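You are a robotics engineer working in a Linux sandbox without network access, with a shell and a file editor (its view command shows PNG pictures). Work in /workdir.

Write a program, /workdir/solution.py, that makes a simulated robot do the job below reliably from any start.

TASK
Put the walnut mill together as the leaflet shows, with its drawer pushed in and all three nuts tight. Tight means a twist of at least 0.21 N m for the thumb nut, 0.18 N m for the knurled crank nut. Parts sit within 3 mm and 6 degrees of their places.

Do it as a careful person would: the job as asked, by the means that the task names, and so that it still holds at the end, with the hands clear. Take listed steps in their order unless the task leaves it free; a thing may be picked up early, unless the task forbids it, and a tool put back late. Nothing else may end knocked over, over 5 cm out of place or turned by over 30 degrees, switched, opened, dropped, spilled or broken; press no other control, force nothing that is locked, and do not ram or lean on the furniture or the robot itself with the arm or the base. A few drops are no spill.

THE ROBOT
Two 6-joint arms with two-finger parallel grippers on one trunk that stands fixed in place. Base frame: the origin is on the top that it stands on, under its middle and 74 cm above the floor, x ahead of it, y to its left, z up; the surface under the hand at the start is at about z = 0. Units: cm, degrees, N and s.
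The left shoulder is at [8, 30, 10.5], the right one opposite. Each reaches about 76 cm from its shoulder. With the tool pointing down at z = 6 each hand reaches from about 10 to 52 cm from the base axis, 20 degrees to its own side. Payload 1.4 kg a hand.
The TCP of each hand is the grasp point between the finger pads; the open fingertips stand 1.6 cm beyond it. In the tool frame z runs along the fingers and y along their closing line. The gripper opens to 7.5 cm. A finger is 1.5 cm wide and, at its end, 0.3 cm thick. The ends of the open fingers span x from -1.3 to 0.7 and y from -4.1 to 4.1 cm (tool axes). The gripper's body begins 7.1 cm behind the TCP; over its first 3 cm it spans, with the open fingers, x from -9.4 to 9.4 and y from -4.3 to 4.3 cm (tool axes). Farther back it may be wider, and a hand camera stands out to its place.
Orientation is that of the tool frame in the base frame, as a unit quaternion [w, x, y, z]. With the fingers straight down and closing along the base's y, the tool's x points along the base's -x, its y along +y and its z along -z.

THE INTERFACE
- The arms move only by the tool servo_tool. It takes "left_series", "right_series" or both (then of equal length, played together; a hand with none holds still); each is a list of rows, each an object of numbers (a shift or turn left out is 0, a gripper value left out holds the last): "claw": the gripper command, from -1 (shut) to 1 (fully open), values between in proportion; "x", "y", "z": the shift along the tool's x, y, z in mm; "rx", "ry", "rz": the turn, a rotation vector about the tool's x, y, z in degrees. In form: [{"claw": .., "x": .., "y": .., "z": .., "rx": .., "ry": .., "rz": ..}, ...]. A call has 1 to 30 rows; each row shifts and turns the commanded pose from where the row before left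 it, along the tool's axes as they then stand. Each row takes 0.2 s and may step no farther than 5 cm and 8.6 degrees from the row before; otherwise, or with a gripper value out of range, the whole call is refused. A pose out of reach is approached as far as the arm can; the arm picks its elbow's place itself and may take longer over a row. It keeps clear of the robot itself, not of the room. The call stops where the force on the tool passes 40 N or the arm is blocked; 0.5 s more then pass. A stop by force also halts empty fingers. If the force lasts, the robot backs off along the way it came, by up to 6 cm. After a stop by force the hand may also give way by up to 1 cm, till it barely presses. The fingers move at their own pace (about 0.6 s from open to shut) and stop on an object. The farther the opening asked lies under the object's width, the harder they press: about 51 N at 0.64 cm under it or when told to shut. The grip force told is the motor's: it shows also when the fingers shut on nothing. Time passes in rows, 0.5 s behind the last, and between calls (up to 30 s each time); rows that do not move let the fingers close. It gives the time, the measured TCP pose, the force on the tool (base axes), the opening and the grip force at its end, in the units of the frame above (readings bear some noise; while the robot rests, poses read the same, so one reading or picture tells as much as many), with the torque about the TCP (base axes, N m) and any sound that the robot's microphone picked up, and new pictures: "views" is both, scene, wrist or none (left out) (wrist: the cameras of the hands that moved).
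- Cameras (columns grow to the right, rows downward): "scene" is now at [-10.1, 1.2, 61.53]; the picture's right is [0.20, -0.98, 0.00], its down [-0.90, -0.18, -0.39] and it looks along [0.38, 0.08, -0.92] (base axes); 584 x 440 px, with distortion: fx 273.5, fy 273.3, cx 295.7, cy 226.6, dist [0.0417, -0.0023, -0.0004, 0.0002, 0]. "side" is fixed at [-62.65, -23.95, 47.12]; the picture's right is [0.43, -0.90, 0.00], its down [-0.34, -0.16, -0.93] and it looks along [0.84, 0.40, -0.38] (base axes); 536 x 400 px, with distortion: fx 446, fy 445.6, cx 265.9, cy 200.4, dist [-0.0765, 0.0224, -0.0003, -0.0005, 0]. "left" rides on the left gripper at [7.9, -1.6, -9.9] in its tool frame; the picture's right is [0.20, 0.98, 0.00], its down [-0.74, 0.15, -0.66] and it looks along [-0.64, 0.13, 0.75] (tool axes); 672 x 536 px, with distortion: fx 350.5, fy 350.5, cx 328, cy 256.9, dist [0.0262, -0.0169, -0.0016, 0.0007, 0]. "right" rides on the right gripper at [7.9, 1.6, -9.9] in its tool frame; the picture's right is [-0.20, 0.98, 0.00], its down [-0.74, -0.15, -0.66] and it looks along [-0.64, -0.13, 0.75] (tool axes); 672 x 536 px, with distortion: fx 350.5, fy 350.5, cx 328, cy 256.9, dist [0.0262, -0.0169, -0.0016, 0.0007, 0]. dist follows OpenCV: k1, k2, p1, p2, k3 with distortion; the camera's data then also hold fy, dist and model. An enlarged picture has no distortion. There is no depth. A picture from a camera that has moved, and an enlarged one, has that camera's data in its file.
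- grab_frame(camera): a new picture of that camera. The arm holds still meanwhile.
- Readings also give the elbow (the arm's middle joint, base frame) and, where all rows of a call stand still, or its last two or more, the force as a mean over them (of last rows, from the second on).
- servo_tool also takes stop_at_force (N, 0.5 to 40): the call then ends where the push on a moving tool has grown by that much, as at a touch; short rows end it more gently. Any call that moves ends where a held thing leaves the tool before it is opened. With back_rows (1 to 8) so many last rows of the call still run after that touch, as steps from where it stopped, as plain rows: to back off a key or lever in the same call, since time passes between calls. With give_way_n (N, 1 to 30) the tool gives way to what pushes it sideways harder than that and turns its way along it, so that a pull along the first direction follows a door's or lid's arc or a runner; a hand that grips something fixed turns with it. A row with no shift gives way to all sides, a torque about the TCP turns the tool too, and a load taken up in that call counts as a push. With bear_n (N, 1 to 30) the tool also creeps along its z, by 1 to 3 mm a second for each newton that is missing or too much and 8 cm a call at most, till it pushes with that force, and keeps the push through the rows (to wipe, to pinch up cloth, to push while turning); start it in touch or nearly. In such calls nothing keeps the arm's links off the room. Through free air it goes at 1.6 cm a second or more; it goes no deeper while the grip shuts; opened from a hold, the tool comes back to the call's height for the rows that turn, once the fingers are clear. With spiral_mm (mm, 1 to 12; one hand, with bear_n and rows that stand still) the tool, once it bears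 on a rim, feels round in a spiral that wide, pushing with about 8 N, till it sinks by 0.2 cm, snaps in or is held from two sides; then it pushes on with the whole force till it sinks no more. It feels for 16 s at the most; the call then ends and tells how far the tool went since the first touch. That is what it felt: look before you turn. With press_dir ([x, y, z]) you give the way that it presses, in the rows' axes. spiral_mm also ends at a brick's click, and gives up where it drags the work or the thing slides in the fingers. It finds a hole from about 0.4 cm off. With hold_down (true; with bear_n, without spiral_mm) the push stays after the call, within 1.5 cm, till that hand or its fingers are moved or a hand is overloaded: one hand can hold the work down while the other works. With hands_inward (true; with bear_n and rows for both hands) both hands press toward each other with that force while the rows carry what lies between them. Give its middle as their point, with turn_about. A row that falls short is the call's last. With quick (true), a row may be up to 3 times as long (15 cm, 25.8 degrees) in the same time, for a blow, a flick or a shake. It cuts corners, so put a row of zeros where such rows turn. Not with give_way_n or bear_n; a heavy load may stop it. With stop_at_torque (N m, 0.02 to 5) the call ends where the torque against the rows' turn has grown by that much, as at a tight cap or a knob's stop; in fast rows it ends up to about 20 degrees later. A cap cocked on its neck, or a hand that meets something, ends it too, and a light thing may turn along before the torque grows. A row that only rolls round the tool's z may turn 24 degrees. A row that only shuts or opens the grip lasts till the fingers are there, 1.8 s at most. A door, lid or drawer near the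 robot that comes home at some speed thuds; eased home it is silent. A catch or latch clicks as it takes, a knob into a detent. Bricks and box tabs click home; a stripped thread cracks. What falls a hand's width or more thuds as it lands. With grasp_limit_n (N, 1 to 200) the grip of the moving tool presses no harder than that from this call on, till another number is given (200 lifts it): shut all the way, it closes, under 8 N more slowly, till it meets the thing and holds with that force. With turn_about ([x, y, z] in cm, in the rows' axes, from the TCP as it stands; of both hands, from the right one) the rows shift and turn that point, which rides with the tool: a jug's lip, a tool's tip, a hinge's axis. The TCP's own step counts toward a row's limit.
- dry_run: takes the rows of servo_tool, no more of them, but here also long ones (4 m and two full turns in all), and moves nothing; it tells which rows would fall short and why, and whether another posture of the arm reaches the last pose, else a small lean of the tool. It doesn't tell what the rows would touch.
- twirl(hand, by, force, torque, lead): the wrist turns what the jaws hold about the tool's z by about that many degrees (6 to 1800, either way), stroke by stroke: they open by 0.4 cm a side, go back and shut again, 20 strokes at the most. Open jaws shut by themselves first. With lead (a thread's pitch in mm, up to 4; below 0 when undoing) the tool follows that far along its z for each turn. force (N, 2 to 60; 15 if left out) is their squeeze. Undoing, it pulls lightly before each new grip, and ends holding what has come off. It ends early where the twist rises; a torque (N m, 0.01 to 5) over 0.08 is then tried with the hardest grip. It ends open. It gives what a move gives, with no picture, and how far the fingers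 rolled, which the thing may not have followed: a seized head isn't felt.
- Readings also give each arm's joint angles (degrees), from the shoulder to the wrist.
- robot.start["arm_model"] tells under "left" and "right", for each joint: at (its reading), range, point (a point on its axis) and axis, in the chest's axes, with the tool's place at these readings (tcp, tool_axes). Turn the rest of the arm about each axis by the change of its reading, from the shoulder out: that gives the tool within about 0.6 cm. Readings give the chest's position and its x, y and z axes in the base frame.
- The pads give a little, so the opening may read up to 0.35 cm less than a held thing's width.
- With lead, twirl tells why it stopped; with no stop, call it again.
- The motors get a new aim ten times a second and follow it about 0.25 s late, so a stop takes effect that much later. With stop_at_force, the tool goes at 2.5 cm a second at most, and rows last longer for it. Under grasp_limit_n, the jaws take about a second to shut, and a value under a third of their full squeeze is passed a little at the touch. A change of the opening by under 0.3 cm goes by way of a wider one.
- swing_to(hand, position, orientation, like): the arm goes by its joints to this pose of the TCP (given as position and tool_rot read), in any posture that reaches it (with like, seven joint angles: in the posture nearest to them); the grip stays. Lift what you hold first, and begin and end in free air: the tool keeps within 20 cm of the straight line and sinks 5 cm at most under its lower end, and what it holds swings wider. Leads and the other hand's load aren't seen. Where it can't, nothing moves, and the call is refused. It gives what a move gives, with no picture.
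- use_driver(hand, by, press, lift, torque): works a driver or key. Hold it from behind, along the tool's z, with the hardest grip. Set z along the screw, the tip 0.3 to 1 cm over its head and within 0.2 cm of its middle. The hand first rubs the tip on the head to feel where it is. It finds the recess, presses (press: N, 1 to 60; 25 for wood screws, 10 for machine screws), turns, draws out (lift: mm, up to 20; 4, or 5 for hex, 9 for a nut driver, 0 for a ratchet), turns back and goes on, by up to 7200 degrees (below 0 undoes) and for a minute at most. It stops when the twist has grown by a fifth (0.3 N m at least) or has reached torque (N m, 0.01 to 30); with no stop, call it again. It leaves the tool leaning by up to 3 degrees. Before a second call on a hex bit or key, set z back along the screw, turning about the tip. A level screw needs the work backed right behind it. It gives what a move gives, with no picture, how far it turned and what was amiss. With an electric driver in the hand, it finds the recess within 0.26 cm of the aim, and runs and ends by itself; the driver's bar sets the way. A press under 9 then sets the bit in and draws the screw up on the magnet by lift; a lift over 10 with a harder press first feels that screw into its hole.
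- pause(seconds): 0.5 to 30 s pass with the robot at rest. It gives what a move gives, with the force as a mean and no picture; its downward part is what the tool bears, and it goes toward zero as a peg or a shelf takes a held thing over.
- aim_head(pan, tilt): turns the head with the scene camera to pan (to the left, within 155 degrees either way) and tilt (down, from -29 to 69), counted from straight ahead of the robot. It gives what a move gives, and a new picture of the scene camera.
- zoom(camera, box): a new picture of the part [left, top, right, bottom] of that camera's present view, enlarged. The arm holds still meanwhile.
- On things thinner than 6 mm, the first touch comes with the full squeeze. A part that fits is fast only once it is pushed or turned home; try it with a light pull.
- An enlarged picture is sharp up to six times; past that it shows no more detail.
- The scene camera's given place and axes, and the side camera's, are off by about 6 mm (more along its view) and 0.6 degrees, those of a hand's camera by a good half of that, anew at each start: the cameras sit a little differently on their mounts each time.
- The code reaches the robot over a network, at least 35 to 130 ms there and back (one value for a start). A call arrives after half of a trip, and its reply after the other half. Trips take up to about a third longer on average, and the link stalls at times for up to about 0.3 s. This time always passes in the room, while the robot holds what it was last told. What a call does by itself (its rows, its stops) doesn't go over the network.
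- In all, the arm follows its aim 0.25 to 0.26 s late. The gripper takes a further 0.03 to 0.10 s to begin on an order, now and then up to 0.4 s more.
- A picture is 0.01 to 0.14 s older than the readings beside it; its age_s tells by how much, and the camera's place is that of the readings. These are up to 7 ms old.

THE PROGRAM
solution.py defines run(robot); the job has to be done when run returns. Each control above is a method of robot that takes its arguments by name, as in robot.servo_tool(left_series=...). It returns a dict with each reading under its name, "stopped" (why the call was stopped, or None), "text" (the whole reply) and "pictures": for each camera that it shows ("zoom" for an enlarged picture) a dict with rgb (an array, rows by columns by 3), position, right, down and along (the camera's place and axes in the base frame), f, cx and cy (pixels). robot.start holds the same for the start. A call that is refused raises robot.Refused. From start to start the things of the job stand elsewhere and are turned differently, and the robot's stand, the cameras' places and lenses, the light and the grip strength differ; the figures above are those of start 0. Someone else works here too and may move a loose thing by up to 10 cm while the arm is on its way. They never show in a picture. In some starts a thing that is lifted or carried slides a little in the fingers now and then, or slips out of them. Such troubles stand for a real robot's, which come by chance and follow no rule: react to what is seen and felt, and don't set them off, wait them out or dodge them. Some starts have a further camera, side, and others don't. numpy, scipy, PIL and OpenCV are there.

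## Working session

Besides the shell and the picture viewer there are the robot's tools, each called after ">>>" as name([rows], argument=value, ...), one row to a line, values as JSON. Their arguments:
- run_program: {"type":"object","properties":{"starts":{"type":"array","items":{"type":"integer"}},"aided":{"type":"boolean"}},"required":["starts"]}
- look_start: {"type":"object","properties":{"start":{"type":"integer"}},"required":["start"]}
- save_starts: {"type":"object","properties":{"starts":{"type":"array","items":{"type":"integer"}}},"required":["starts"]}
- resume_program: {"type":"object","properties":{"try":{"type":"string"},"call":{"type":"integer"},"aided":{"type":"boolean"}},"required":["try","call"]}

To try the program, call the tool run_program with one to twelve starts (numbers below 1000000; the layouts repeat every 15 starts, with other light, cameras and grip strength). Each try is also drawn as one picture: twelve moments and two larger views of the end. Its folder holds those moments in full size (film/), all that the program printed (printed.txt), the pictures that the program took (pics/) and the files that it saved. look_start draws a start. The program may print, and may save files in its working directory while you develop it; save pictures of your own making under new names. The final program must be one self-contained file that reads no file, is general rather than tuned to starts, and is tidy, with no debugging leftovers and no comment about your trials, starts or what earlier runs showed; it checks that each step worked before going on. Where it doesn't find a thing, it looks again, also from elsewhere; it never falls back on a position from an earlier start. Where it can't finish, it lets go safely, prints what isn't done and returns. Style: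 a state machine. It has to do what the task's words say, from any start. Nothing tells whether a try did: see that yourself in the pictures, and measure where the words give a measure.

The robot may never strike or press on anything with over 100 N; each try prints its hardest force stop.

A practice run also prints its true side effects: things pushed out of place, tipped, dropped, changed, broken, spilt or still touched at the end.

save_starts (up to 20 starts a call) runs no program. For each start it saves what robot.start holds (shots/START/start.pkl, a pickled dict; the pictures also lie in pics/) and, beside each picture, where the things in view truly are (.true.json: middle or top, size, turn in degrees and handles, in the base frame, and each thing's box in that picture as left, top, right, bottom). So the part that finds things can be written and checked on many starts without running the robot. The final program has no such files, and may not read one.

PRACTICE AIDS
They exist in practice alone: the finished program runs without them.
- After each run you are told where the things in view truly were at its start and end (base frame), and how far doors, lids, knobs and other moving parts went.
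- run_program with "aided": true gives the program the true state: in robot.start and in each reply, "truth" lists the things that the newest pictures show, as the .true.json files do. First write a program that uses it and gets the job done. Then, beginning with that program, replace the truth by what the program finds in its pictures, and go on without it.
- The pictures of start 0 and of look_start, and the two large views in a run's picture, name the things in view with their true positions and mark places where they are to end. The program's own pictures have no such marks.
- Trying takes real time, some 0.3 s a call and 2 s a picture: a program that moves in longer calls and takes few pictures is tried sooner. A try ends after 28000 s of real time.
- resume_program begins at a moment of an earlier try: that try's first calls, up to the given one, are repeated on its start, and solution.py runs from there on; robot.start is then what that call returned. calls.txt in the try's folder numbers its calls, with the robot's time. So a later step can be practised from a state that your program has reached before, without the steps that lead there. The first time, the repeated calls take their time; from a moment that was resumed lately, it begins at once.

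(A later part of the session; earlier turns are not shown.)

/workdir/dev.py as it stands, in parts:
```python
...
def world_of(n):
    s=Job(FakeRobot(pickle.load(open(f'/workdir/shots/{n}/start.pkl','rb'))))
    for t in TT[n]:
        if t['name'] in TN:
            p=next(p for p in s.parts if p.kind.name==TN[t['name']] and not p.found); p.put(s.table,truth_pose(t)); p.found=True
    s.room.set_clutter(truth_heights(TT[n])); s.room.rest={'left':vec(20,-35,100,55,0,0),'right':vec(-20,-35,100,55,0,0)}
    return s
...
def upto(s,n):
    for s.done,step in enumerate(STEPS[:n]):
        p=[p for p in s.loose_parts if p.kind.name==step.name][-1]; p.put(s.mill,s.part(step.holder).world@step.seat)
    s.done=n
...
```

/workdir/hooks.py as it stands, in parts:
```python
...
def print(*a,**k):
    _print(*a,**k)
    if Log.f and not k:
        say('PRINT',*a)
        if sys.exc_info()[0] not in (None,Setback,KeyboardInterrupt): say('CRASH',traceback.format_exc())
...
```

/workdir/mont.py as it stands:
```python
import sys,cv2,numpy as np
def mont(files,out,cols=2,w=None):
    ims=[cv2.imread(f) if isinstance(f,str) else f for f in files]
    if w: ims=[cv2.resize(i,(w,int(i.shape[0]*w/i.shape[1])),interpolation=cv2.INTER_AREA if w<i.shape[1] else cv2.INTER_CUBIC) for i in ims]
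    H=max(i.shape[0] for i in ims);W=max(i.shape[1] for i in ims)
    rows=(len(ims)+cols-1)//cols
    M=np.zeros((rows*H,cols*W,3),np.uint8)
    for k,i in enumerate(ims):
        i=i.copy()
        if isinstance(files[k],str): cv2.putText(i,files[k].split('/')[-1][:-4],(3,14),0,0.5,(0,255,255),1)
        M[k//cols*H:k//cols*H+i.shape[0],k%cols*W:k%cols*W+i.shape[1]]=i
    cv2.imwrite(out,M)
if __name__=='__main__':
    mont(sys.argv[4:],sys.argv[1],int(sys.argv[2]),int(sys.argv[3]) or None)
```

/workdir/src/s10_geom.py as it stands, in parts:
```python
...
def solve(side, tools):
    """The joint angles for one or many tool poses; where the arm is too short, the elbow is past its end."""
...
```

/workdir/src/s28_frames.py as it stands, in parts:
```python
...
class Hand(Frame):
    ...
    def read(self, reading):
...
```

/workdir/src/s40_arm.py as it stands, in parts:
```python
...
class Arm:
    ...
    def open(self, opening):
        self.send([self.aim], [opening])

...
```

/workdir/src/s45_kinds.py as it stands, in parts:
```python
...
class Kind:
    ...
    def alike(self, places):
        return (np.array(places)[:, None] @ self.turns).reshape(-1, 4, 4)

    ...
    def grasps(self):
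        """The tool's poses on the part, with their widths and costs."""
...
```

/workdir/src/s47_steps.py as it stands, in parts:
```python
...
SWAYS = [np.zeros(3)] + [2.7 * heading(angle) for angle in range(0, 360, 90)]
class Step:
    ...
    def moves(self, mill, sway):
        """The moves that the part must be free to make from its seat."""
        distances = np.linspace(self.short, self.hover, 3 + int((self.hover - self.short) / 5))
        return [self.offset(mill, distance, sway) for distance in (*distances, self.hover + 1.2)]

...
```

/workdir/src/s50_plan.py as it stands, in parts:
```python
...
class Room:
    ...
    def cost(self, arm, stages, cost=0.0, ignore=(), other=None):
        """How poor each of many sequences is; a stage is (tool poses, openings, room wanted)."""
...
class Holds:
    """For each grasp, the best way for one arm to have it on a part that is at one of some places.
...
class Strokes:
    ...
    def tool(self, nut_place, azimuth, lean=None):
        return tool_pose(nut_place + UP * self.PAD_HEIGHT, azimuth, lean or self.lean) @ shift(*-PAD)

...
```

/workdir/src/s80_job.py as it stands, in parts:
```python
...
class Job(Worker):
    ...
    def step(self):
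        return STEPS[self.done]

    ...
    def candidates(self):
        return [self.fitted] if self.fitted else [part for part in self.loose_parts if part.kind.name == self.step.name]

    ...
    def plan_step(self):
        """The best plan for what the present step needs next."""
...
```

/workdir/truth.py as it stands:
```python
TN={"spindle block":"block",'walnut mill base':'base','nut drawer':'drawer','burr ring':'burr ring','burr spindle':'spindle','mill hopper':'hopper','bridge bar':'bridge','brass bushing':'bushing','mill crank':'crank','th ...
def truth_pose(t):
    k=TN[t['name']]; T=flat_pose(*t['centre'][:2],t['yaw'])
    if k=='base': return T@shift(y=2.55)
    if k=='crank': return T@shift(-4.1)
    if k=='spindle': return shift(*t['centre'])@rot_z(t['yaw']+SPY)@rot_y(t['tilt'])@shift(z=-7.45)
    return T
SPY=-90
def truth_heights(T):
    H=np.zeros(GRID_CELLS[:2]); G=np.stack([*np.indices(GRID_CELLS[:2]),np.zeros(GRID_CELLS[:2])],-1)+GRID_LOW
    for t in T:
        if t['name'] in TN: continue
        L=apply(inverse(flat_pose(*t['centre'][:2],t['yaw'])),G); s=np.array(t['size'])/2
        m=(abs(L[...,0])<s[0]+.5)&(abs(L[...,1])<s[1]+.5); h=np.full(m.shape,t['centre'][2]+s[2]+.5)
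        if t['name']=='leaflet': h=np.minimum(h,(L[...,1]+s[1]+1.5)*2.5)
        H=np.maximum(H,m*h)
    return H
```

```bash
cd /workdir; export OMP_NUM_THREADS=1; cat > /tmp/a.py <<'E'
exec(open('dev.py').read())
s=world_of(10); upto(s,4); p=s.candidates[0]; room=s.room; kind=p.kind; G=kind.grasps[0]
room.slack=.4
def tr(f,e,a):
    if f.f_code.co_name=='plan_carry':
        def t2(f,e,a):
            if e=='return': L=f.f_locals; print(f.f_lineno,L['to_take'].min(1),L['to_seat'].min(1),L['floor'],len(L.get('stops',[])),L.get('onward'))
            return t2
        return t2
sys.settrace(tr); c=s.plan_step(); sys.settrace(None)
a=s.arms['left']; h=Holds(room,a,kind.grasps,kind.alike([s.seat]),s.step.moves(s.mill.world,SWAYS[3]),[p]); k=h.cost.argmin(); print(h.cost.min(),[solve('left',m@h.tool[k]).round() for m in s.step.moves(s.mill.world,SWAYS[3])])
E
python3 /tmp/a.py
```

```text
339 [1.55 1.03] [11.99  1.27] 7.930006788463706 26 [inf inf inf inf inf inf inf inf inf inf inf inf inf inf inf inf inf inf inf inf inf inf inf inf inf inf]
4.871587829775289 [array([-13.,  -6., 100.,  75., -33., -71.]), array([-13.,  -5.,  94.,  80., -33., -71.]), array([-12.,  -7.,  91.,  81., -32., -70.]), array([-11., -11.,  90.,  80., -30., -69.]), array([-10., -11.,  87.,  81., -29., -69.])]
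```

```bash
cd /workdir && wc src/*.py && cat src/s50_plan.py
```

```text
   259   1142   8400 src/s10_geom.py
   215   1099   9488 src/s20_shapes.py
    48    295   2293 src/s25_parts.py
   159    666   6211 src/s28_frames.py
   243   1350  12210 src/s30_fit.py
   232   1383  11339 src/s40_arm.py
    99    642   5252 src/s45_kinds.py
    81    572   4310 src/s47_steps.py
   438   2895  24121 src/s50_plan.py
   168   1050   9655 src/s60_find.py
   339   1939  17645 src/s70_skills.py
   470   2170  22210 src/s80_job.py
  2751  15203 133134 total


# ----------------------------------------------------------------------------
# Planning: clearances, ways through the air, and which hand holds a part how.
# ----------------------------------------------------------------------------

GRID_LOW, GRID_CELLS = vec(-30, -85, 0), (131, 171, 50)
GROUND = np.moveaxis(np.indices((*GRID_CELLS[:2], 1)), 0, -1)[:, :, 0] + GRID_LOW
STAND_OFF, PUSH_GAP, KNOB_OPENING = 6.0, 0.7, 4.6
SPARE_OPENINGS = (2.6, 1.5, 0.9)
RELAY_COST = 5.0
LANE_ROOM, SLIDING_RADIUS, MILL_SIDE = 0.8, 9.0, ((6.2, 5.0), (6.8, 9.55))


def cheapest(plans):
    return min((plan for plan in plans if plan and np.isfinite(plan.cost)), key=lambda plan: plan.cost, default=None)


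def strain(side, q):
    """How poor postures are; infinite where the arm folds onto itself or is stretched right out."""
    cost = 2 * np.maximum(1 - joint_room(side, q) / 20, 0) ** 2 + (q[..., 4] / 70) ** 4 + 0.3 * (q[..., 5] / 100) ** 2
    folded = np.linalg.norm(links(side, q)[4][..., :2, 3] - ROOT[side][:2], axis=-1) < 7
    cost += np.maximum(-q[..., 1] / 25 - 1, 0) ** 2 + np.maximum((62 - q[..., 2]) / 13, 0) ** 2
    return np.where(folded | (q[..., 2] < 28), np.inf, cost)


def way_out(tools):
    """The direction in which open fingers leave what they held: between backward and upward."""
    y, z = tools[..., :3, 1], tools[..., :3, 2]
    way = 0.9 * (UP - y * y[..., 2:]) - z
    return way / np.linalg.norm(way, axis=-1, keepdims=True)


def coming_and_going(tools, opening):
    return [(moved(tools, back * way_out(tools)), opening, 0.2 * back) for back in (0, 1.5, 3.5, STAND_OFF)]


def off_segment(points, a, b):
    a, ray = a[..., None, :], (b - a)[..., None, :]
    share = np.clip(((points - a) * ray).sum(-1, keepdims=True) / (ray ** 2).sum(-1, keepdims=True), 0, 1)
    return np.linalg.norm(points - a - share * ray, axis=-1)


def arm_bulk(side, q, width):
    """Spheres around a whole arm, with a margin around the links that swing."""
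    fingers, balls = apply(forward(side, q), [(-2.5, 0, -4.5), (-0.7, 0, -0.3)]), ARM_BALLS[side]
    return Balls(np.vstack([ball_centres(side, q), fingers]),
                 np.r_[balls[:, 3] + np.where(balls[:, 4], 1.5, 0.3), 3.8 + width / 2, 1.6 + width / 2])


class Room:
    """All that an arm must keep clear of."""

    def __init__(self, arms, parts):
        self.arms, self.parts, self.slack = arms, parts, 0.0
        self.rest = {side: vec(0, -35, 100, 55, 0, 0) for side in SIDES}
        self.failures = {side: np.zeros((0, 6)) for side in SIDES}
        self.set_clutter(np.zeros(GRID_CELLS[:2]))

    def shun(self, arm):
        """Notes that something went wrong in an arm's present posture, so that later plans differ."""
        self.failures[arm.side] = np.vstack([self.failures[arm.side], arm.posture])

    def set_clutter(self, heights):
        grid = np.moveaxis(np.indices(GRID_CELLS, np.float32), 0, -1) + GRID_LOW.astype(np.float32)
        solid = grid[..., 2] < heights[..., None]
        for ball in POLE_BALLS:
            near = tuple(slice(max(int(c) - 7, 0), int(c) + 8) for c in ball[:3] - GRID_LOW)
            solid[near] |= np.linalg.norm(grid[near] - ball[:3], axis=-1) < ball[3]
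        for root in ROOT.values():
            solid |= (abs(grid - np.float32(root * (1, 1, 0))) < MOUNT_ROOM).all(-1)
        self.heights = heights
        self.clutter = np.float32(ndimage.distance_transform_edt(~solid) - ndimage.distance_transform_cdt(solid) - 0.3)

    def choose_rests(self):
        """Finds each arm a high posture in which it is out of the way, and clear of the walls."""
        for side, outward in zip(SIDES, (1, -1)):
            postures = np.array(list(product(outward * np.arange(-40.0, 26, 5), (-35, -20), [100], (45, 60), [0], [0])))
            room = self.clearance(self.arms[side], postures, FULL_OPENING).min(1)
            self.rest[side] = postures[np.argmax(postures @ (outward, -1, 0, -0.3, 0, 0) + 15 * np.minimum(room, 4))]

    def distance(self, points, ignore=()):
        """From the clutter and the parts that no hand holds."""
        near = ndimage.map_coordinates(self.clutter, (points - GRID_LOW).T, order=1, mode="nearest")
        for part in self.parts:
            if part.found and part not in ignore and not isinstance(part.parent, Hand):
                close = np.flatnonzero(cdist(points, [part.middle])[:, 0] < part.shape.radius + 7)
                near[close] = np.minimum(near[close], part.distance(points[close]))
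        return near

    def other_arm(self, arm, resting):
        other = self.arms[SIDES[1 - SIDES.index(arm.side)]]
        return arm_bulk(other.side, self.rest[other.side] if resting else other.posture, other.width)

    def clearance(self, arm, q, opening, ignore=(), load=None, other=None):
        """For many postures, the room left to the fingertips, the rest of the fingers, the arm, and the load."""
        frames = links(arm.side, q)
        tools = frames[-1]
        spread = np.multiply.outer(np.broadcast_to(opening, len(q)) / 2, FINGER_BALLS[:, 4])
        fingers = apply(tools, FINGER_BALLS[:, :3]) + spread[..., None] * tools[:, None, :3, 1]
        balls = ARM_BALLS[arm.side][5:]
        load = np.zeros((0, 3)) if load is None else load
        points = np.concatenate([fingers, ball_centres(arm.side, q)[:, 5:], apply(tools, load)], 1)
        radii = np.r_[FINGER_BALLS[:, 3], balls[:, 3] + 0.5, np.zeros(len(load))]
        group = np.r_[FINGER_BALLS[:, 2] < 0, np.full(len(balls), 2), np.full(len(load), 3)]
        flat = points.reshape(-1, 3)
        other = other or self.other_arm(arm, resting=True)
        near = np.minimum(self.distance(flat, ignore), other.distance(flat)).reshape(len(q), -1)
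        shoulder, elbow = frames[1][:, :3, 3], frames[2][:, :3, 3]
        own = np.minimum(off_segment(points, shoulder * (1, 1, 0), shoulder) - 5.4, off_segment(points, shoulder, elbow) - 4.5)
        own[:, len(FINGER_BALLS) + np.flatnonzero(balls[:, 4] < 4)] = np.inf
        near = np.minimum(np.minimum(near, own), points[..., 2]) - radii
        return np.stack([near[:, group == k].min(1, initial=9.0) for k in range(4)], 1)

    def with_least_slack(self, plan):
        """What a planning function gives with the usual margins or, failing that, with narrower ones."""
        for self.slack in (0.0, 0.4):
            result = plan()
            if result:
                break
        self.slack = 0.0
        return result

    def cost(self, arm, stages, cost=0.0, ignore=(), other=None):
        """How poor each of many sequences is; a stage is (tool poses, openings, room wanted)."""
        count, slack, misreading = len(stages[0][0]), self.slack, arm.hand.misreading
        cost = cost + np.zeros(count)
        postures, worst = np.zeros((len(stages), count, 6)), np.zeros((2, count))
        alive = np.flatnonzero(np.isfinite(cost))
        for q, (tools, _, wanted) in zip(postures, stages):
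            q[alive] = solve(arm.side, tools[alive])
            alive = alive[joint_room(arm.side, q[alive] + misreading) > 5 - 10 * slack - 5 * min(np.max(wanted), 1)]
        for q in postures:
            shunned = 2.5 * np.exp(-(cdist(q[alive], self.failures[arm.side]) / 35) ** 2).sum(1)
            worst[0, alive] = np.maximum(worst[0, alive], strain(arm.side, q[alive] + misreading) + shunned)
        for q, (_, opening, wanted) in zip(postures, stages):
            alive = alive[np.isfinite(worst[:, alive]).all(0)]
            for some in np.array_split(alive, 1 + len(alive) // 200) if len(alive) else ():
                room = self.clearance(arm, q[some], np.broadcast_to(opening, count)[some], ignore, other=other) - wanted
                lack = np.maximum(-room.min(1), 0)
                crowding = np.exp(-np.maximum(room[:, :3], 0) / (0.3, 0.5, 1.2)) @ (1.0, 2.0, 2.5) + 6 * lack
                crowding[lack > slack + 0.8 * np.max(wanted)] = np.inf
                worst[1, some] = np.maximum(worst[1, some], crowding)
        total = np.full(count, np.inf)
        total[alive] = (cost + worst.sum(0))[alive]
        return total

    def viewpoint(self, arm, point, radius, rise=(10, 35), unlike=None, screens=()):
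        """A pose from which the hand's camera sees a ball around a point, at an angle to another line of sight."""
        count = 2500
        azimuth, distance = RANDOM.uniform(0, 360, count), RANDOM.uniform(22, 60, count)
        sight = shift(*point) @ rot_z(azimuth) @ rot_x(90 + RANDOM.uniform(*rise, count))
        sight = moved(sight, -distance[:, None] * sight[:, :3, 2])
        aside = rot_z(RANDOM.uniform(-100, 100, count)) @ rot_y(RANDOM.uniform(-22, 22, count)) @ rot_x(-20)
        tools = sight @ aside @ inverse(arm.camera.local)
        cost = 0.03 * distance + 0.01 * np.linalg.norm(solve(arm.side, tools) - arm.posture, axis=1)
        if unlike is not None:
            cost += 6 * (sight[:, :2, 2] @ unit(unlike[:2])) ** 4
        other = self.other_arm(arm, resting=False)
        cost = self.cost(arm, [(tools, FULL_OPENING, 5.0)], cost, other=other)
        best = [k for k in np.argsort(cost)[:80] if np.isfinite(cost[k])]
        targets = point + RANDOM.normal(size=(40, 3)) * radius / 2.5
        for k in best:
            hidden = other.blocks(targets, sight[k, :3, 3])
            for body in screens:
                back = inverse(body.world)
                hidden |= body.shape.blocks(apply(back, targets), apply(back, sight[k, :3, 3]))
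            cost[k] += 10 * hidden.mean()
        return tools[min(best, key=cost.__getitem__)] if best else None

    def route(self, arm, goal):
        """Postures from where the arm is to a goal posture, as clear as can be had; None if there are none."""
        load = apply(arm.held.local, arm.held.shape.skin) if arm.held else None
        other, start = self.other_arm(arm, resting=False), arm.posture
        weights = vec(0.6, 0.6, 0.5, 0.3, 0.25, 0.12)

        def room_at(q):
            return self.clearance(arm, q, arm.width, load=load, other=other).min(1)

        def leg_cost(a, b):
            length = norm((b - a) * weights)
            room = room_at(np.linspace(a, b, 3 + int(length / 1.2)))
            return length * (1 + 25 * np.mean(np.maximum(1 - room / 3.5, 0) ** 2)) + 1e-6 if room.min() > least else np.inf

        least = min(0.8, room_at(np.array([start, goal])).min() - 0.15)
        for count in (40, 120, 300):
            via = start + (goal - start) * np.clip(RANDOM.uniform(-0.3, 1.3, (count, 1)), 0, 1)
            via[:, 1:4] += (vec(-15, 85, 60) - via[:, 1:4]) * RANDOM.uniform(0, 1, (count, 1))
            via += RANDOM.normal(size=via.shape) * math.sqrt(count)
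            via = np.clip(via, JOINT_LOW[arm.side] + 7, JOINT_HIGH[arm.side] - 7)
            via = via[(room_at(via) > 1.5) & (strain(arm.side, via) < 3)]
            nodes = np.vstack([start, goal, via])
            costs = cdist(nodes * weights, nodes * weights) + 1e-6
            known = np.zeros(costs.shape, bool)
            for _ in range(4 * count):
                lengths, next_node = dijkstra(np.where(known, costs, 2.0 * costs) + 2, indices=1, return_predecessors=True)
                if not np.isfinite(lengths[0]):
                    break
                path = [0]
                while path[-1] != 1:
                    path.append(next_node[path[-1]])
                new = [(a, b) for a, b in zip(path, path[1:]) if not known[a, b]]
                if not new:
                    return nodes[path]
                for a, b in new:
                    costs[a, b] = costs[b, a] = leg_cost(nodes[a], nodes[b])
                    known[a, b] = known[b, a] = True
        return None


class Holds:
    """For each grasp, the best way for one arm to have it on a part that is at one of some places.

    The part must be free to make the given moves from there, and the open hand to come and go at the first of them.
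    """

    def __init__(self, room, arm, grasps, places, moves, ignore, wanted=True):
        tools, widths = grasps[:2]
        at = (places[:, None] @ tools).reshape(-1, 4, 4)
        width = np.tile(widths, len(places))
        allowed = np.where(np.tile(np.broadcast_to(wanted, len(tools)), len(places)), 0.0, np.inf)
        carried = room.cost(arm, [(move @ at, width, 0.0) for move in moves[1:]], allowed, ignore)
        costs = []
        for k, spare in enumerate(SPARE_OPENINGS):
            opening = np.minimum(width + spare, FULL_OPENING)
            costs.append(room.cost(arm, coming_and_going(moves[0] @ at, opening), 0.5 * carried + 0.5 * k ** 2, ignore))
        costs = np.reshape(costs, (-1, len(tools)))
        best = costs.argmin(0)
        self.cost, self.place = costs.min(0), places[best % len(places)]
        self.tool = self.place @ tools
        self.width = widths
        self.opening = np.minimum(widths + np.take(SPARE_OPENINGS, best // len(places)), FULL_OPENING)


class Carry:
    """One arm takes a part and brings it to its seat, or to a spot on the table where it can be taken better."""

    def __init__(self, arm, part, pick, drop, grasp, cost, moves, sway):
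        self.arm, self.part, self.cost, self.moves, self.sway = arm, part, cost, moves, sway
        self.grip = inverse(part.world) @ pick.tool[grasp]
        self.width, self.opening = pick.width[grasp], pick.opening[grasp]
        self.goal, self.release = drop.tool[grasp] @ inverse(self.grip), drop.opening[grasp]
        self.tools, self.planned = np.array([pick.tool[grasp], drop.tool[grasp]]), True

    @property
    def final(self):
        return self.sway is not None

    def renew(self, room, goals):
        """Chooses among goals for the part as it now sits in the hand. Tells whether one can be reached."""
        self.grip = inverse(self.part.local)
        grasps, places = (self.grip[None], vec(self.width)), self.part.kind.alike(goals)
        drop = room.with_least_slack(lambda: cheapest([Holds(room, self.arm, grasps, places, self.moves, ())]))
        if drop:
            self.goal, self.release = drop.place[0], drop.opening[0]
        return drop is not None

    def tool_for(self, place):
        """Where the tool must be for the held part to be at a place; a round part's turn is left as planned."""
        spin = yaw_of(self.grip @ self.part.local) if self.part.kind.round else 0.0
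        return place @ rot_z(spin) @ inverse(self.part.local)


LIFT = [shift(z=z) for z in (0.0, 2.0, 5.0)]


def free_spots(room, part, keep_clear=()):
    """Poses of a part on the open table between the arms, the roomiest first."""
    xy = np.array([(x, y, 0.5) for x in range(14, 50, 2) for y in range(-30, 31, 2)], float)
    space = room.distance(xy, [part])
    for other in room.parts:
        if other.found and other is not part:
            space = np.minimum(space, cdist(xy[:, :2], apply(other.world, other.shape.skin)[:, :2]).min(1))
    if len(keep_clear):
        space = np.minimum(space, cdist(xy[:, :2], keep_clear[:, :2]).min(1) - 3)
    reach = np.max([np.linalg.norm(xy[:, :2] - ROOT[side][:2], axis=1) for side in SIDES], 0)
    merit = np.minimum(space - part.shape.radius, 6) - 0.2 * np.maximum(reach - 42, 0) - 0.02 * abs(xy[:, 0] - 26)
    merit[space < 0.6 * part.shape.radius + 1.5] = -np.inf
    spots = []
    while len(spots) < 6 and np.isfinite(merit.max()):
        spots.append(xy[merit.argmax()])
        merit[np.linalg.norm(xy - spots[-1], axis=1) < 9] = -np.inf
    return spots


def lying_poses(room, part, spot, rests):
    """The ways in which a part fits on a spot."""
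    poses = (place for rest in rests for place in moved(part.kind.lying(rest, 30), spot * (1, 1, 0)))
    return [place for place in poses if room.distance(apply(place, part.shape.skin), [part]).min() > 1.5]


def plan_carry(room, part, seats=(), ways_in=(), lift=LIFT, keep_clear=()):
    """The first carry of the best plan that brings a part to one of some seats, or just away if there are none.

    A way in is a sway with the moves that it leads to.
    """
    kind, arms = part.kind, list(room.arms.values())
    poorness = kind.grasps[2]

    def holds_at(places, free_to, wanted=(True, True)):
        return [Holds(room, arm, kind.grasps, kind.alike(places), free_to, [part], some) for arm, some in zip(arms, wanted)]

    def consider(drops, onward, sway=None, moves=LIFT):
        total = to_take + [holds.cost for holds in drops] + onward
        k, grasp = np.unravel_index(total.argmin(), total.shape)
        if np.isfinite(total[k, grasp]):
            plans.append(Carry(arms[k], part, picks[k], drops[k], grasp, total[k, grasp], moves, sway))

    picks, plans = holds_at([part.world], lift), []
    to_take = np.array([holds.cost for holds in picks]) + poorness
    if not np.isfinite(to_take.min()):
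        return None
    to_seat, floor = np.full(to_take.shape, np.inf), to_take.min()
    for sway, moves in ways_in:
        drops = holds_at(seats, moves)
        costs = np.array([holds.cost for holds in drops])
        consider(drops, costs + poorness + 0.6 * norm(sway), sway, moves)
        if plans and cheapest(plans).cost < 7:
            return cheapest(plans)
        to_seat = np.minimum(to_seat, 2 * costs + poorness + 0.6 * norm(sway))
        floor = to_take.min() + RELAY_COST + (to_seat + poorness).min()
    if not np.isfinite(floor):
        return None
    usual = part.lies_as_usual
    wanted = (to_take < to_take.min() + 2) | (to_seat < to_seat.min() + 3) | (not usual)
    stops = []
    for spot in free_spots(room, part, keep_clear):
        if plans and cheapest(plans).cost < floor + 3:
            break
        stops += [holds_at([place], LIFT[::2], wanted)
                  for place in lying_poses(room, part, spot, kind.rests[:1] if usual else kind.rests)]
        ease = np.array([[holds.cost for holds in stop] for stop in stops]).reshape(-1, *to_take.shape)
        in_hand, onward = to_seat, np.zeros(len(stops))
        for _ in range(3 if seats else 0):
            onward = RELAY_COST + (ease + poorness + in_hand).min((1, 2))
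            in_hand = np.minimum(to_seat, (ease + onward[:, None, None]).min(0, initial=np.inf))
        for stop, rest_cost in zip(stops, onward):
            consider(stop, rest_cost)
    return cheapest(plans)


ATTITUDES = np.array([tool_pose((0, 0, 0), azimuth, lean) @ rot_z(roll)
                      for azimuth in range(0, 360, 15) for lean in range(0, 91, 10) for roll in range(-90, 91, 30)
                      if lean or not roll])
LEVEL_ATTITUDES = ATTITUDES[abs(ATTITUDES[:, 2, 1]) < 0.01]


class Push:
    """How shut fingertips best push a part, at a point of it, through a straight stroke."""

    def __init__(self, room, part, point, stroke):
        self.cost, self.part, way = np.inf, part, unit(stroke)
        tools = ATTITUDES[ATTITUDES[:, :3, 2] @ way > -0.2] @ shift(0.12, 0, -1.4)
        fingers = apply(tools, FINGER_BALLS[:, :3])
        ahead = (fingers @ way - np.clip(np.linalg.norm(np.cross(fingers, way), axis=2) - 1, 0, 9)).max(1)
        tools = moved(tools, point - np.outer(ahead + PUSH_GAP, way))
        for arm in room.arms.values():
            costs = room.cost(arm, coming_and_going(tools, 0.0), 2 * ahead)
            for share, stages in ((0.5, 1), (1.0, 4)):
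                with part.imagined(moved(part.world, share * stroke)):
                    costs = room.cost(arm, coming_and_going(moved(tools, share * stroke), 0.0)[:stages], 0.6 * costs)
            if costs.min() < self.cost:
                first = tools[costs.argmin()]
                self.cost, self.arm, self.tools = costs.min(), arm, np.array([first, moved(first, stroke)])


def plan_nudge(room, mill, lane, movable, most):
    """A push of at most so many cm on the mill's side that takes points in front of it clear of all that is not movable."""
    options, foot = [], apply(mill.world, mill.shape.skin)
    least = min(LANE_ROOM / 2, room.distance(foot, [mill]).min() - 0.2)
    for side, along, (out, height), length in product((0, 90, 180), np.linspace(-5, 5, 5), MILL_SIDE, np.arange(0.8, most, 0.3)):
        point = apply(mill.world @ rot_z(side), (out, along, height))
        stroke, lever = -length * heading(yaw_of(mill.world) + side), (point - mill.middle) * (1, 1, 0)
        angle = math.degrees(np.cross(lever, stroke)[2] / (SLIDING_RADIUS ** 2 + lever @ lever))
        slide = moved(turned_about(rot_z(angle), point), stroke)
        freed = room.distance(apply(slide, lane), [mill, *movable]).min()
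        if freed > LANE_ROOM / 2 and room.distance(apply(slide, foot), [mill]).min() > least:
            options.append((length + 0.1 * height - 4 * min(freed, 2 * LANE_ROOM), point, stroke))
    pushes = (Push(room, mill, point, stroke) for _, point, stroke in sorted(options, key=lambda option: option[0])[:25])
    return next((push for push in pushes if np.isfinite(push.cost)), None)


class Strokes:
    """The widest sweep in which one arm can turn a nut on an upright thread: from the first azimuth down to the last."""

    PAD_HEIGHT, STEP = 1.2, 7.5

    def __init__(self, room, arm, nut, seat, other=None):
        self.arm, self.opening = arm, nut.kind.pinches[0][1] + 1.6
        self.cost, self.counterhold = np.inf, None
        azimuths = bearing(seat - ROOT[arm.side]) + self.STEP * np.arange(-13, 14)
        leans = np.arange(18, 61, 6)
        tools = np.array([self.tool(seat, azimuth, lean) for lean in leans for azimuth in azimuths])
        stages = [(moved(tools, UP * rise), self.opening, (-0.15, 0, 0, 0)) for rise in (0, 0.8)]
        costs = room.cost(arm, stages, ignore=[nut], other=other).reshape(len(leans), -1)
        entries = room.cost(arm, coming_and_going(tools, self.opening)[1:], ignore=[nut], other=other).reshape(costs.shape)
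        for lean, cost, entry in zip(leans, costs, entries):
            for low, high in zip(*np.triu_indices(len(azimuths), 4)):
                some = slice(low, high + 1)
                total = cost[some].max() + 0.3 * entry[some].min() + 60 / min(high - low, 17) + (lean / 45) ** 4
                if total < self.cost:
                    self.cost, self.lean, self.first, self.last = total, lean, azimuths[high], azimuths[low]
                    self.entry = azimuths[some][entry[some].argmin()]
                    self.tools = np.array([self.tool(seat, self.first), self.tool(seat, self.last)])

    def tool(self, nut_place, azimuth, lean=None):
        return tool_pose(nut_place + UP * self.PAD_HEIGHT, azimuth, lean or self.lean) @ shift(*-PAD)

    def arc(self, nut_place, start, end, step=7.8):
        return [self.tool(nut_place, a) for a in np.linspace(start, end, 2 + int(abs(end - start) / step))[1:]]

    @property
    def azimuth(self):
        middle = (self.first + self.last) / 2
        return middle + wrap(bearing(self.arm.hand.world[:3, 1]) - 90 - middle)


def levelled(crank, seat):
    """The crank's pose once it is lifted level under its nut's seat."""
    return shift(*seat - 0.8 * UP) @ rot_z(bearing(crank.world[:3, 0]))


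def plan_counterhold(room, crank, nut, seat):
    """The best strokes for one hand on the crank's nut while the other holds the crank level by its knob."""
    level = levelled(crank, seat)
    tools = moved(LEVEL_ATTITUDES @ shift(*-PAD), apply(level, CRANK_KNOB))
    grips, plans = inverse(level) @ tools, []
    for holder, turner in (room.arms.values(), reversed(room.arms.values())):
        costs = room.cost(holder, coming_and_going(crank.world @ grips, KNOB_OPENING), abs(grips[:, 0, 1]))
        with crank.imagined(level):
            costs = room.cost(holder, coming_and_going(tools, KNOB_OPENING), 0.5 * costs)
            away = tools[:, :3, 2] @ (unit(seat - ROOT[turner.side]) + level[:3, 0] - 2 * UP)
            for k in {(costs + weight * away).argmin() for weight in (0.5, 1.5, 4.0)}:
                if np.isfinite(costs[k]):
                    strokes = Strokes(room, turner, nut, seat, arm_bulk(holder.side, solve(holder.side, tools[k]), 2.5))
                    strokes.cost, strokes.counterhold = strokes.cost + costs[k], grips[k]
                    plans.append(strokes)
    return cheapest(plans)
```

```bash
cd /workdir && cat src/s47_steps.py src/s45_kinds.py; cat keep/feas.py; cat build.sh
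```

```text
# ----------------------------------------------------------------------------
# The leaflet's steps.
# ----------------------------------------------------------------------------


# Where a close fit begins: its distance from the seat, its play, the part that guides it, and the free way before it.
Gate = namedtuple("Gate", "start play guide lead", defaults=("base", 0.35))

# Tilts, for each cm of height, that ease an arm's reach over the mill.
SWAYS = [np.zeros(3)] + [2.7 * heading(angle) for angle in range(0, 360, 90)]


class Step:
    """A part goes to a seat on a holder, through some gates.

    mouth: how much of the fit a picture should show.
    way: from where it comes, in the mill's axes.
    short: how far from the seat the hand lets go; it is pushed or screwed from there.
    twist: what makes a nut tight; with none it is only run down.
    wiggle: how far it is turned to and fro where it does not go in.
    droop: how far it tips under its own weight until a nut holds it.
    """

    def __init__(self, verb, name, seat, mouth, *gates, holder="base", way=UP, short=0.0, twist=0.0, wiggle=1.5, droop=0.0):
        self.task, self.screwed = f"{verb} the {name}", name.endswith("nut")
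        self.name, self.holder, self.seat, self.mouth, self.gates = name, holder, seat, mouth, gates
        self.way, self.short, self.twist, self.wiggle = way, short, twist, wiggle
        self.hover, self.within = gates[0].start + 1.3, 0.12 if short else 0.6
        self.droop = shift(z=0.015 * droop) @ rot_y(droop)

    def offset(self, mill, distance, sway):
        """The move from the seat to a point of the way, tilted by a sway before the narrow gates.

        A level way runs just above its floor, and begins higher still.
        """
        free = np.clip(distance - max(gate.start for gate in self.gates if gate.play <= 0.2), 0, 4.5)
        rise = (1 - self.way[2]) * (0.27 if distance <= self.hover else 2.8)
        tilt = turned_about(turn(mill[:3, :3] @ sway * free), apply(mill, self.seat[:3, 3]))
        return moved(tilt, mill[:3, :3] @ self.way * distance + UP * rise)

    def moves(self, mill, sway):
        """The moves that the part must be free to make from its seat."""
        distances = np.linspace(self.short, self.hover, 3 + int((self.hover - self.short) / 5))
        return [self.offset(mill, distance, sway) for distance in (*distances, self.hover + 1.2)]

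    def holds(self, off, most):
        """Whether a pose, seen from the seat, is straight and on the way no farther out than so much."""
        out = off[:3, 3] @ self.way
        aside = norm(off[:3, 3] - out * self.way)
        return (-0.3 < out < most + self.droop[2, 3] and aside < 0.6 + 0.04 * self.short
                and tilt_of(off) < 6 + 4 * self.screwed + 1.2 * tilt_of(self.droop))


def drawer_step(verb):
    return Step(verb, "drawer", shift(0, -2.23, 1.52), 9.0, Gate(10.45, 0.2), way=vec(0, -1, 0), short=6.5)


def thumb_nut_step(verb, post, twist):
    return Step(verb, "thumb nut", shift(POSTS[post], 0, 17.0), 2.8, Gate(1.8, 0.08), short=0.75, twist=twist)


CRANK_STEP = Step("fit", "crank", shift(z=12.6), 6.0, Gate(2.3, 0.13, "spindle"), Gate(0.7, 0.08, "spindle"),
                  holder="spindle", wiggle=7.0, droop=14.0)
# One thumb nut alone would tip the bridge, so the first is tightened only once the second is down.
STEPS = (
    drawer_step("push in"),
    Step("fit", "burr ring", shift(z=9.8), 4.5, Gate(0.8, 0.08), wiggle=3.0),
    Step("fit", "spindle", shift(z=6.6), 8.0, Gate(5.2, 1.0), Gate(2.0, 0.15, "burr ring"), Gate(1.2, 0.06)),
    Step("fit", "hopper", shift(z=10.6), 6.0, Gate(10.9, 0.6), Gate(1.2, 0.08, "burr ring")),
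    Step("fit", "bridge", shift(z=16.0), 7.0, Gate(5.5, 0.5, "spindle"), Gate(3.9, 0.25, "spindle"),
         Gate(3.25, 0.3, "spindle"), Gate(2.9, 0.08, lead=0.1), Gate(0.68, 0.06)),
    Step("fit", "bushing", shift(z=16.0), 3.0, Gate(5.5, 0.25, "spindle"), Gate(3.9, 0.1, "spindle"),
         Gate(3.2, 0.08, "spindle"), Gate(1.0, 0.08, "bridge")),
    thumb_nut_step("run down", 0, 0.0),
    thumb_nut_step("screw on", 1, 0.21),
    thumb_nut_step("tighten", 0, 0.21),
    CRANK_STEP,
    Step("screw on", "crank nut", shift(z=20.0), 2.8, Gate(1.5, 0.08, "spindle"), short=0.6, twist=0.18),
    drawer_step("check"))


# ----------------------------------------------------------------------------
# How each part can lie and be held.
# ----------------------------------------------------------------------------

ROUND = np.arange(0, 360, 10)
LEANS = np.arange(-180, 180, 5)


class Kind:
    """A kind of part.

    turns: the turns about its axis that make no difference to a hand.
    pinches: where the pads may hold it: (pose with y along the closing line, width, how poor a hold it is).
    tips: how it can lie on the table, as turns from upright; the usual way comes first.
    marks: the shape by which an almost round part shows its turn, and after how many degrees that repeats.
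    """

    def __init__(self, name, shape, colours, turns, pinches, tips, marks=None):
        self.name, self.shape, self.pinches, self.marks = name, shape, pinches, marks
        self.colours, self.round = colours.split(), turns is ROUND
        self.turns = rot_z(np.array(turns, float))
        self.rests = [moved(tip, -UP * apply(tip, shape.corners)[:, 2].min()) for tip in tips]

    def lying(self, rest, step):
        """One way of lying at all the turns that differ, with the middle over the origin."""
        period = 360 / len(self.turns) if abs(rest[2, 2]) > 0.99 else 360
        return rot_z(np.arange(0, period, step)) @ moved(rest, apply(rest, self.shape.middle) * (-1, -1, 0))

    def alike(self, places):
        return (np.array(places)[:, None] @ self.turns).reshape(-1, 4, 4)

    @cached_property
    def grasps(self):
        """The tool's poses on the part, with their widths and costs."""
        found = []
        for pinch, width, cost in self.pinches:
            tools = pinch @ rot_y(-LEANS) @ DOWN @ shift(*-PAD)
            fingers = FINGER_BALLS[:, :3] + np.outer(FINGER_BALLS[:, 4], (0, width / 2 + 0.3, 0))
            palm = ARM_BALLS["left"][ARM_BALLS["left"][:, 4] == 6]
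            room = self.shape.distance(apply(tools, palm[:, :3]).reshape(-1, 3)).reshape(len(tools), -1) - palm[:, 3]
            clear = ~self.shape.contains(apply(tools, fingers)).any(1) & (room.min(1) > 0.8)
            found += [(tool, width, cost) for tool in tools[clear]]
        return [np.array(column) for column in zip(*found)]


def both_ways(*pinches):
    return [(at @ rot_z(angle), width, cost) for at, width, cost in pinches for angle in (0, 180)]


def across(width, *heights):
    """Pinches across a round part; the first height is the best."""
    return [(shift(z=z), width, 0.3 * k) for k, z in enumerate(heights)]


UPRIGHT, UPSIDE_DOWN, ON_EDGE = np.eye(4), rot_y(180), rot_y(90)
DRAWER_KNOB, CRANK_KNOB, KNOB_WIDTH = vec(0, -6.65, 2.4), vec(8.25, 0, 3.0), 2.52
KINDS = {kind.name: kind for kind in (
    Kind("base", BASE, "green mahogany", [0], [], [UPRIGHT]),
    Kind("leaflet", LEAFLET, "paper", [0], [], [UPRIGHT]),
    Kind("drawer", DRAWER, "pine mahogany", [0],
         both_ways(*[(shift(x, -4.03, 3.3), 1.15, 0.1 * abs(x)) for x in (-1.5, 0, 1.5)],
                   *[(flat_pose(x, -0.8, 90, 2.8), 0.35, 0.4) for x in (-4.22, 4.22)], (flat_pose(0, -6.2, 90, 2.4), 1.8, 4.0)),
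         [UPRIGHT, UPSIDE_DOWN @ rot_x(3), ON_EDGE @ rot_z(-4.4), rot_y(-90) @ rot_z(4.4), rot_x(-90)]),
    Kind("block", BLOCK, "pine", [0, 90, 180, 270], [], [UPRIGHT]),
    Kind("bridge", BRIDGE, "green", [0, 180], [(shift(x, 0, 0.95), 3.0, 0.15 * abs(x)) for x in (-4.2, -2.5, 0, 2.5, 4.2)],
         [UPRIGHT, rot_x(90)]),
    Kind("crank", CRANK, "green pine", [0],
         both_ways(*[(flat_pose(0, 0, angle, 0.92), 2.6, abs(angle) / 60) for angle in (-24, -12, 0, 12, 24)],
                   *[(shift(x, 0, 0.9), 1.64, 0.1 * x) for x in (2.8, 4.8)],
                   *[(shift(*CRANK_KNOB) @ rot_z(angle), KNOB_WIDTH, 1.5) for angle in range(0, 180, 12)]),
         [UPRIGHT, rot_y(158.5), rot_x(90), rot_x(-90)]),
    Kind("hopper", HOPPER, "cream", ROUND,
         [(shift(0, y, 4.95), 0.3, 0.0) for y in (-4.15, 4.15)] + [(shift(z=0.5), 6.6, 2.0)],
         [UPRIGHT, UPSIDE_DOWN, rot_y(76.6)]),
    Kind("spindle", SPINDLE, "steel", ROUND, across(1.2, 9.0, 7.8, 6.8, 10.2) + [(shift(z=11.4), 1.2, 5.0)],
         [rot_y(96.5)], (Shape(SPINDLE.solids[1]), 90)),
    Kind("burr ring", RING, "steel", [0, 180],
         [(flat_pose(0, 0, angle, 1.8), 5.2, 0.0) for angle in range(0, 180, 15)]
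         + [(rot_z(angle) @ shift(0, y, 1.8), 0.75, 0.7) for angle in range(0, 180, 15) for y in (-2.22, 2.22)]
         + [(shift(z=0.6) @ rot_z(90), 5.2, 1.0)],
         [UPRIGHT, UPSIDE_DOWN, ON_EDGE], (Shape(*RING.solids[1:], vague=[rod(2.65, -1, 3)]), 180)),
    Kind("bushing", BUSHING, "brass", ROUND, across(2.6, 1.98, 1.2), [UPRIGHT, UPSIDE_DOWN, ON_EDGE]),
    Kind("thumb nut", THUMB_NUT, "black", ROUND, across(2.96, 1.1, 0.4), [UPRIGHT, UPSIDE_DOWN, ON_EDGE]),
    Kind("crank nut", CRANK_NUT, "steel", ROUND, across(2.54, 1.1, 0.4), [UPRIGHT, UPSIDE_DOWN, ON_EDGE]))}


class Part(Body):
    def __init__(self, kind, base):
        super().__init__(kind.shape, base)
        self.kind = kind
        self.found = False
        self.missed_at = []
        self.turned = 0.0

    @property
    def lies_as_usual(self):
        return len(self.kind.rests) == 1 or angle_between(self.world[2, :3], self.kind.rests[0][2, :3]) < 30
exec(open('/workdir/dev.py').read())
def feas(s):
    out=[]; room=s.room
    for s.done,step in enumerate(STEPS):
        s.fitted=None
        if not s.candidates: continue
        p=s.candidates[0]; o=step.name[:7]+':'; seat=None
        for it in range(7):
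            c=room.with_least_slack(s.plan_making_room)
            if not s.done and not s.fitted: o+='<%.1f>'%room.distance(s.lane,[s.mill,*s.loose_parts]).min()
            if c:
                pt=apply(c.tools[0],PAD); st=(c.tools[1]-c.tools[0])[:3,3]; lv=(pt-s.mill.middle)*(1,1,0); an=math.degrees(np.cross(lv,st)[2]/(81+lv@lv))
                o+=f'[nudge {c.arm.side} {c.cost:.1f} {pt} {st} {an:.0f} q{solve(c.arm.side,c.tools[0]).round()}]'; s.nudged+=norm(st); s.mill.put(s.table,moved(turned_about(rot_z(an),pt),st)@s.mill.world); continue
            c=room.with_least_slack(lambda: s.plan_step() or s.plan_clearing())
            if c is None: o+='NONE'; break
            if isinstance(c,Carry):
                if c.part.kind is not p.kind: o+='(%s)'%c.part.kind.name[:7]
                tool=c.goal@c.grip; o+=f"{c.arm.side[0].upper()}{c.cost:.0f}"+(f"@{angle_between(tool[:3,2],-UP):.0f}" if c.final else '>')+'~'*bool(c.final and norm(c.sway))
                if c.final:
                    p=c.part; seat=c.goal if step.name=='crank' else s.seat@rot_z(40*(step.name=='spindle'))
                    if not step.short: break
                    s.fitted=p.put(s.mill,moved(seat,s.way*step.short)); seat=None
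                else: c.part.put(s.table,c.goal)
            elif isinstance(c,Push):
                o+=f'/{c.arm.side[0]}{c.cost:.0f}'
                break
                o+='[%s %.0fcm %.0f]'%(c.part.kind.name,norm(apply(c.moves[-1],c.part.place)-c.part.place),yaw_of(c.moves[-1])); c.part.put(s.table,c.moves[-1]@c.part.world)
            else: o+=f'/{c.arm.side[0]}{c.cost:.0f}@{c.lean}x{c.first-c.last:.0f}'; break
        p.put(s.mill,s.seat if seat is None else seat)
        out.append(o)
    return ' '.join(out)
if __name__=='__main__':
  for n in map(int,sys.argv[1:]):
    t0=time.time(); o=feas(world_of(n)); print(n,f'{time.time()-t0:.0f}s',o,flush=True)
#!/bin/bash
# usage: build.sh "dict(cfg)" [experiment file]   |  build.sh final
cd /workdir
if [ "$1" = final ]; then cat src/s*.py > solution.py; else { cat src/s*.py hooks.py $2; echo "CFG=$1"; } > solution.py; fi
python3 -m py_compile solution.py && wc -l solution.py
```

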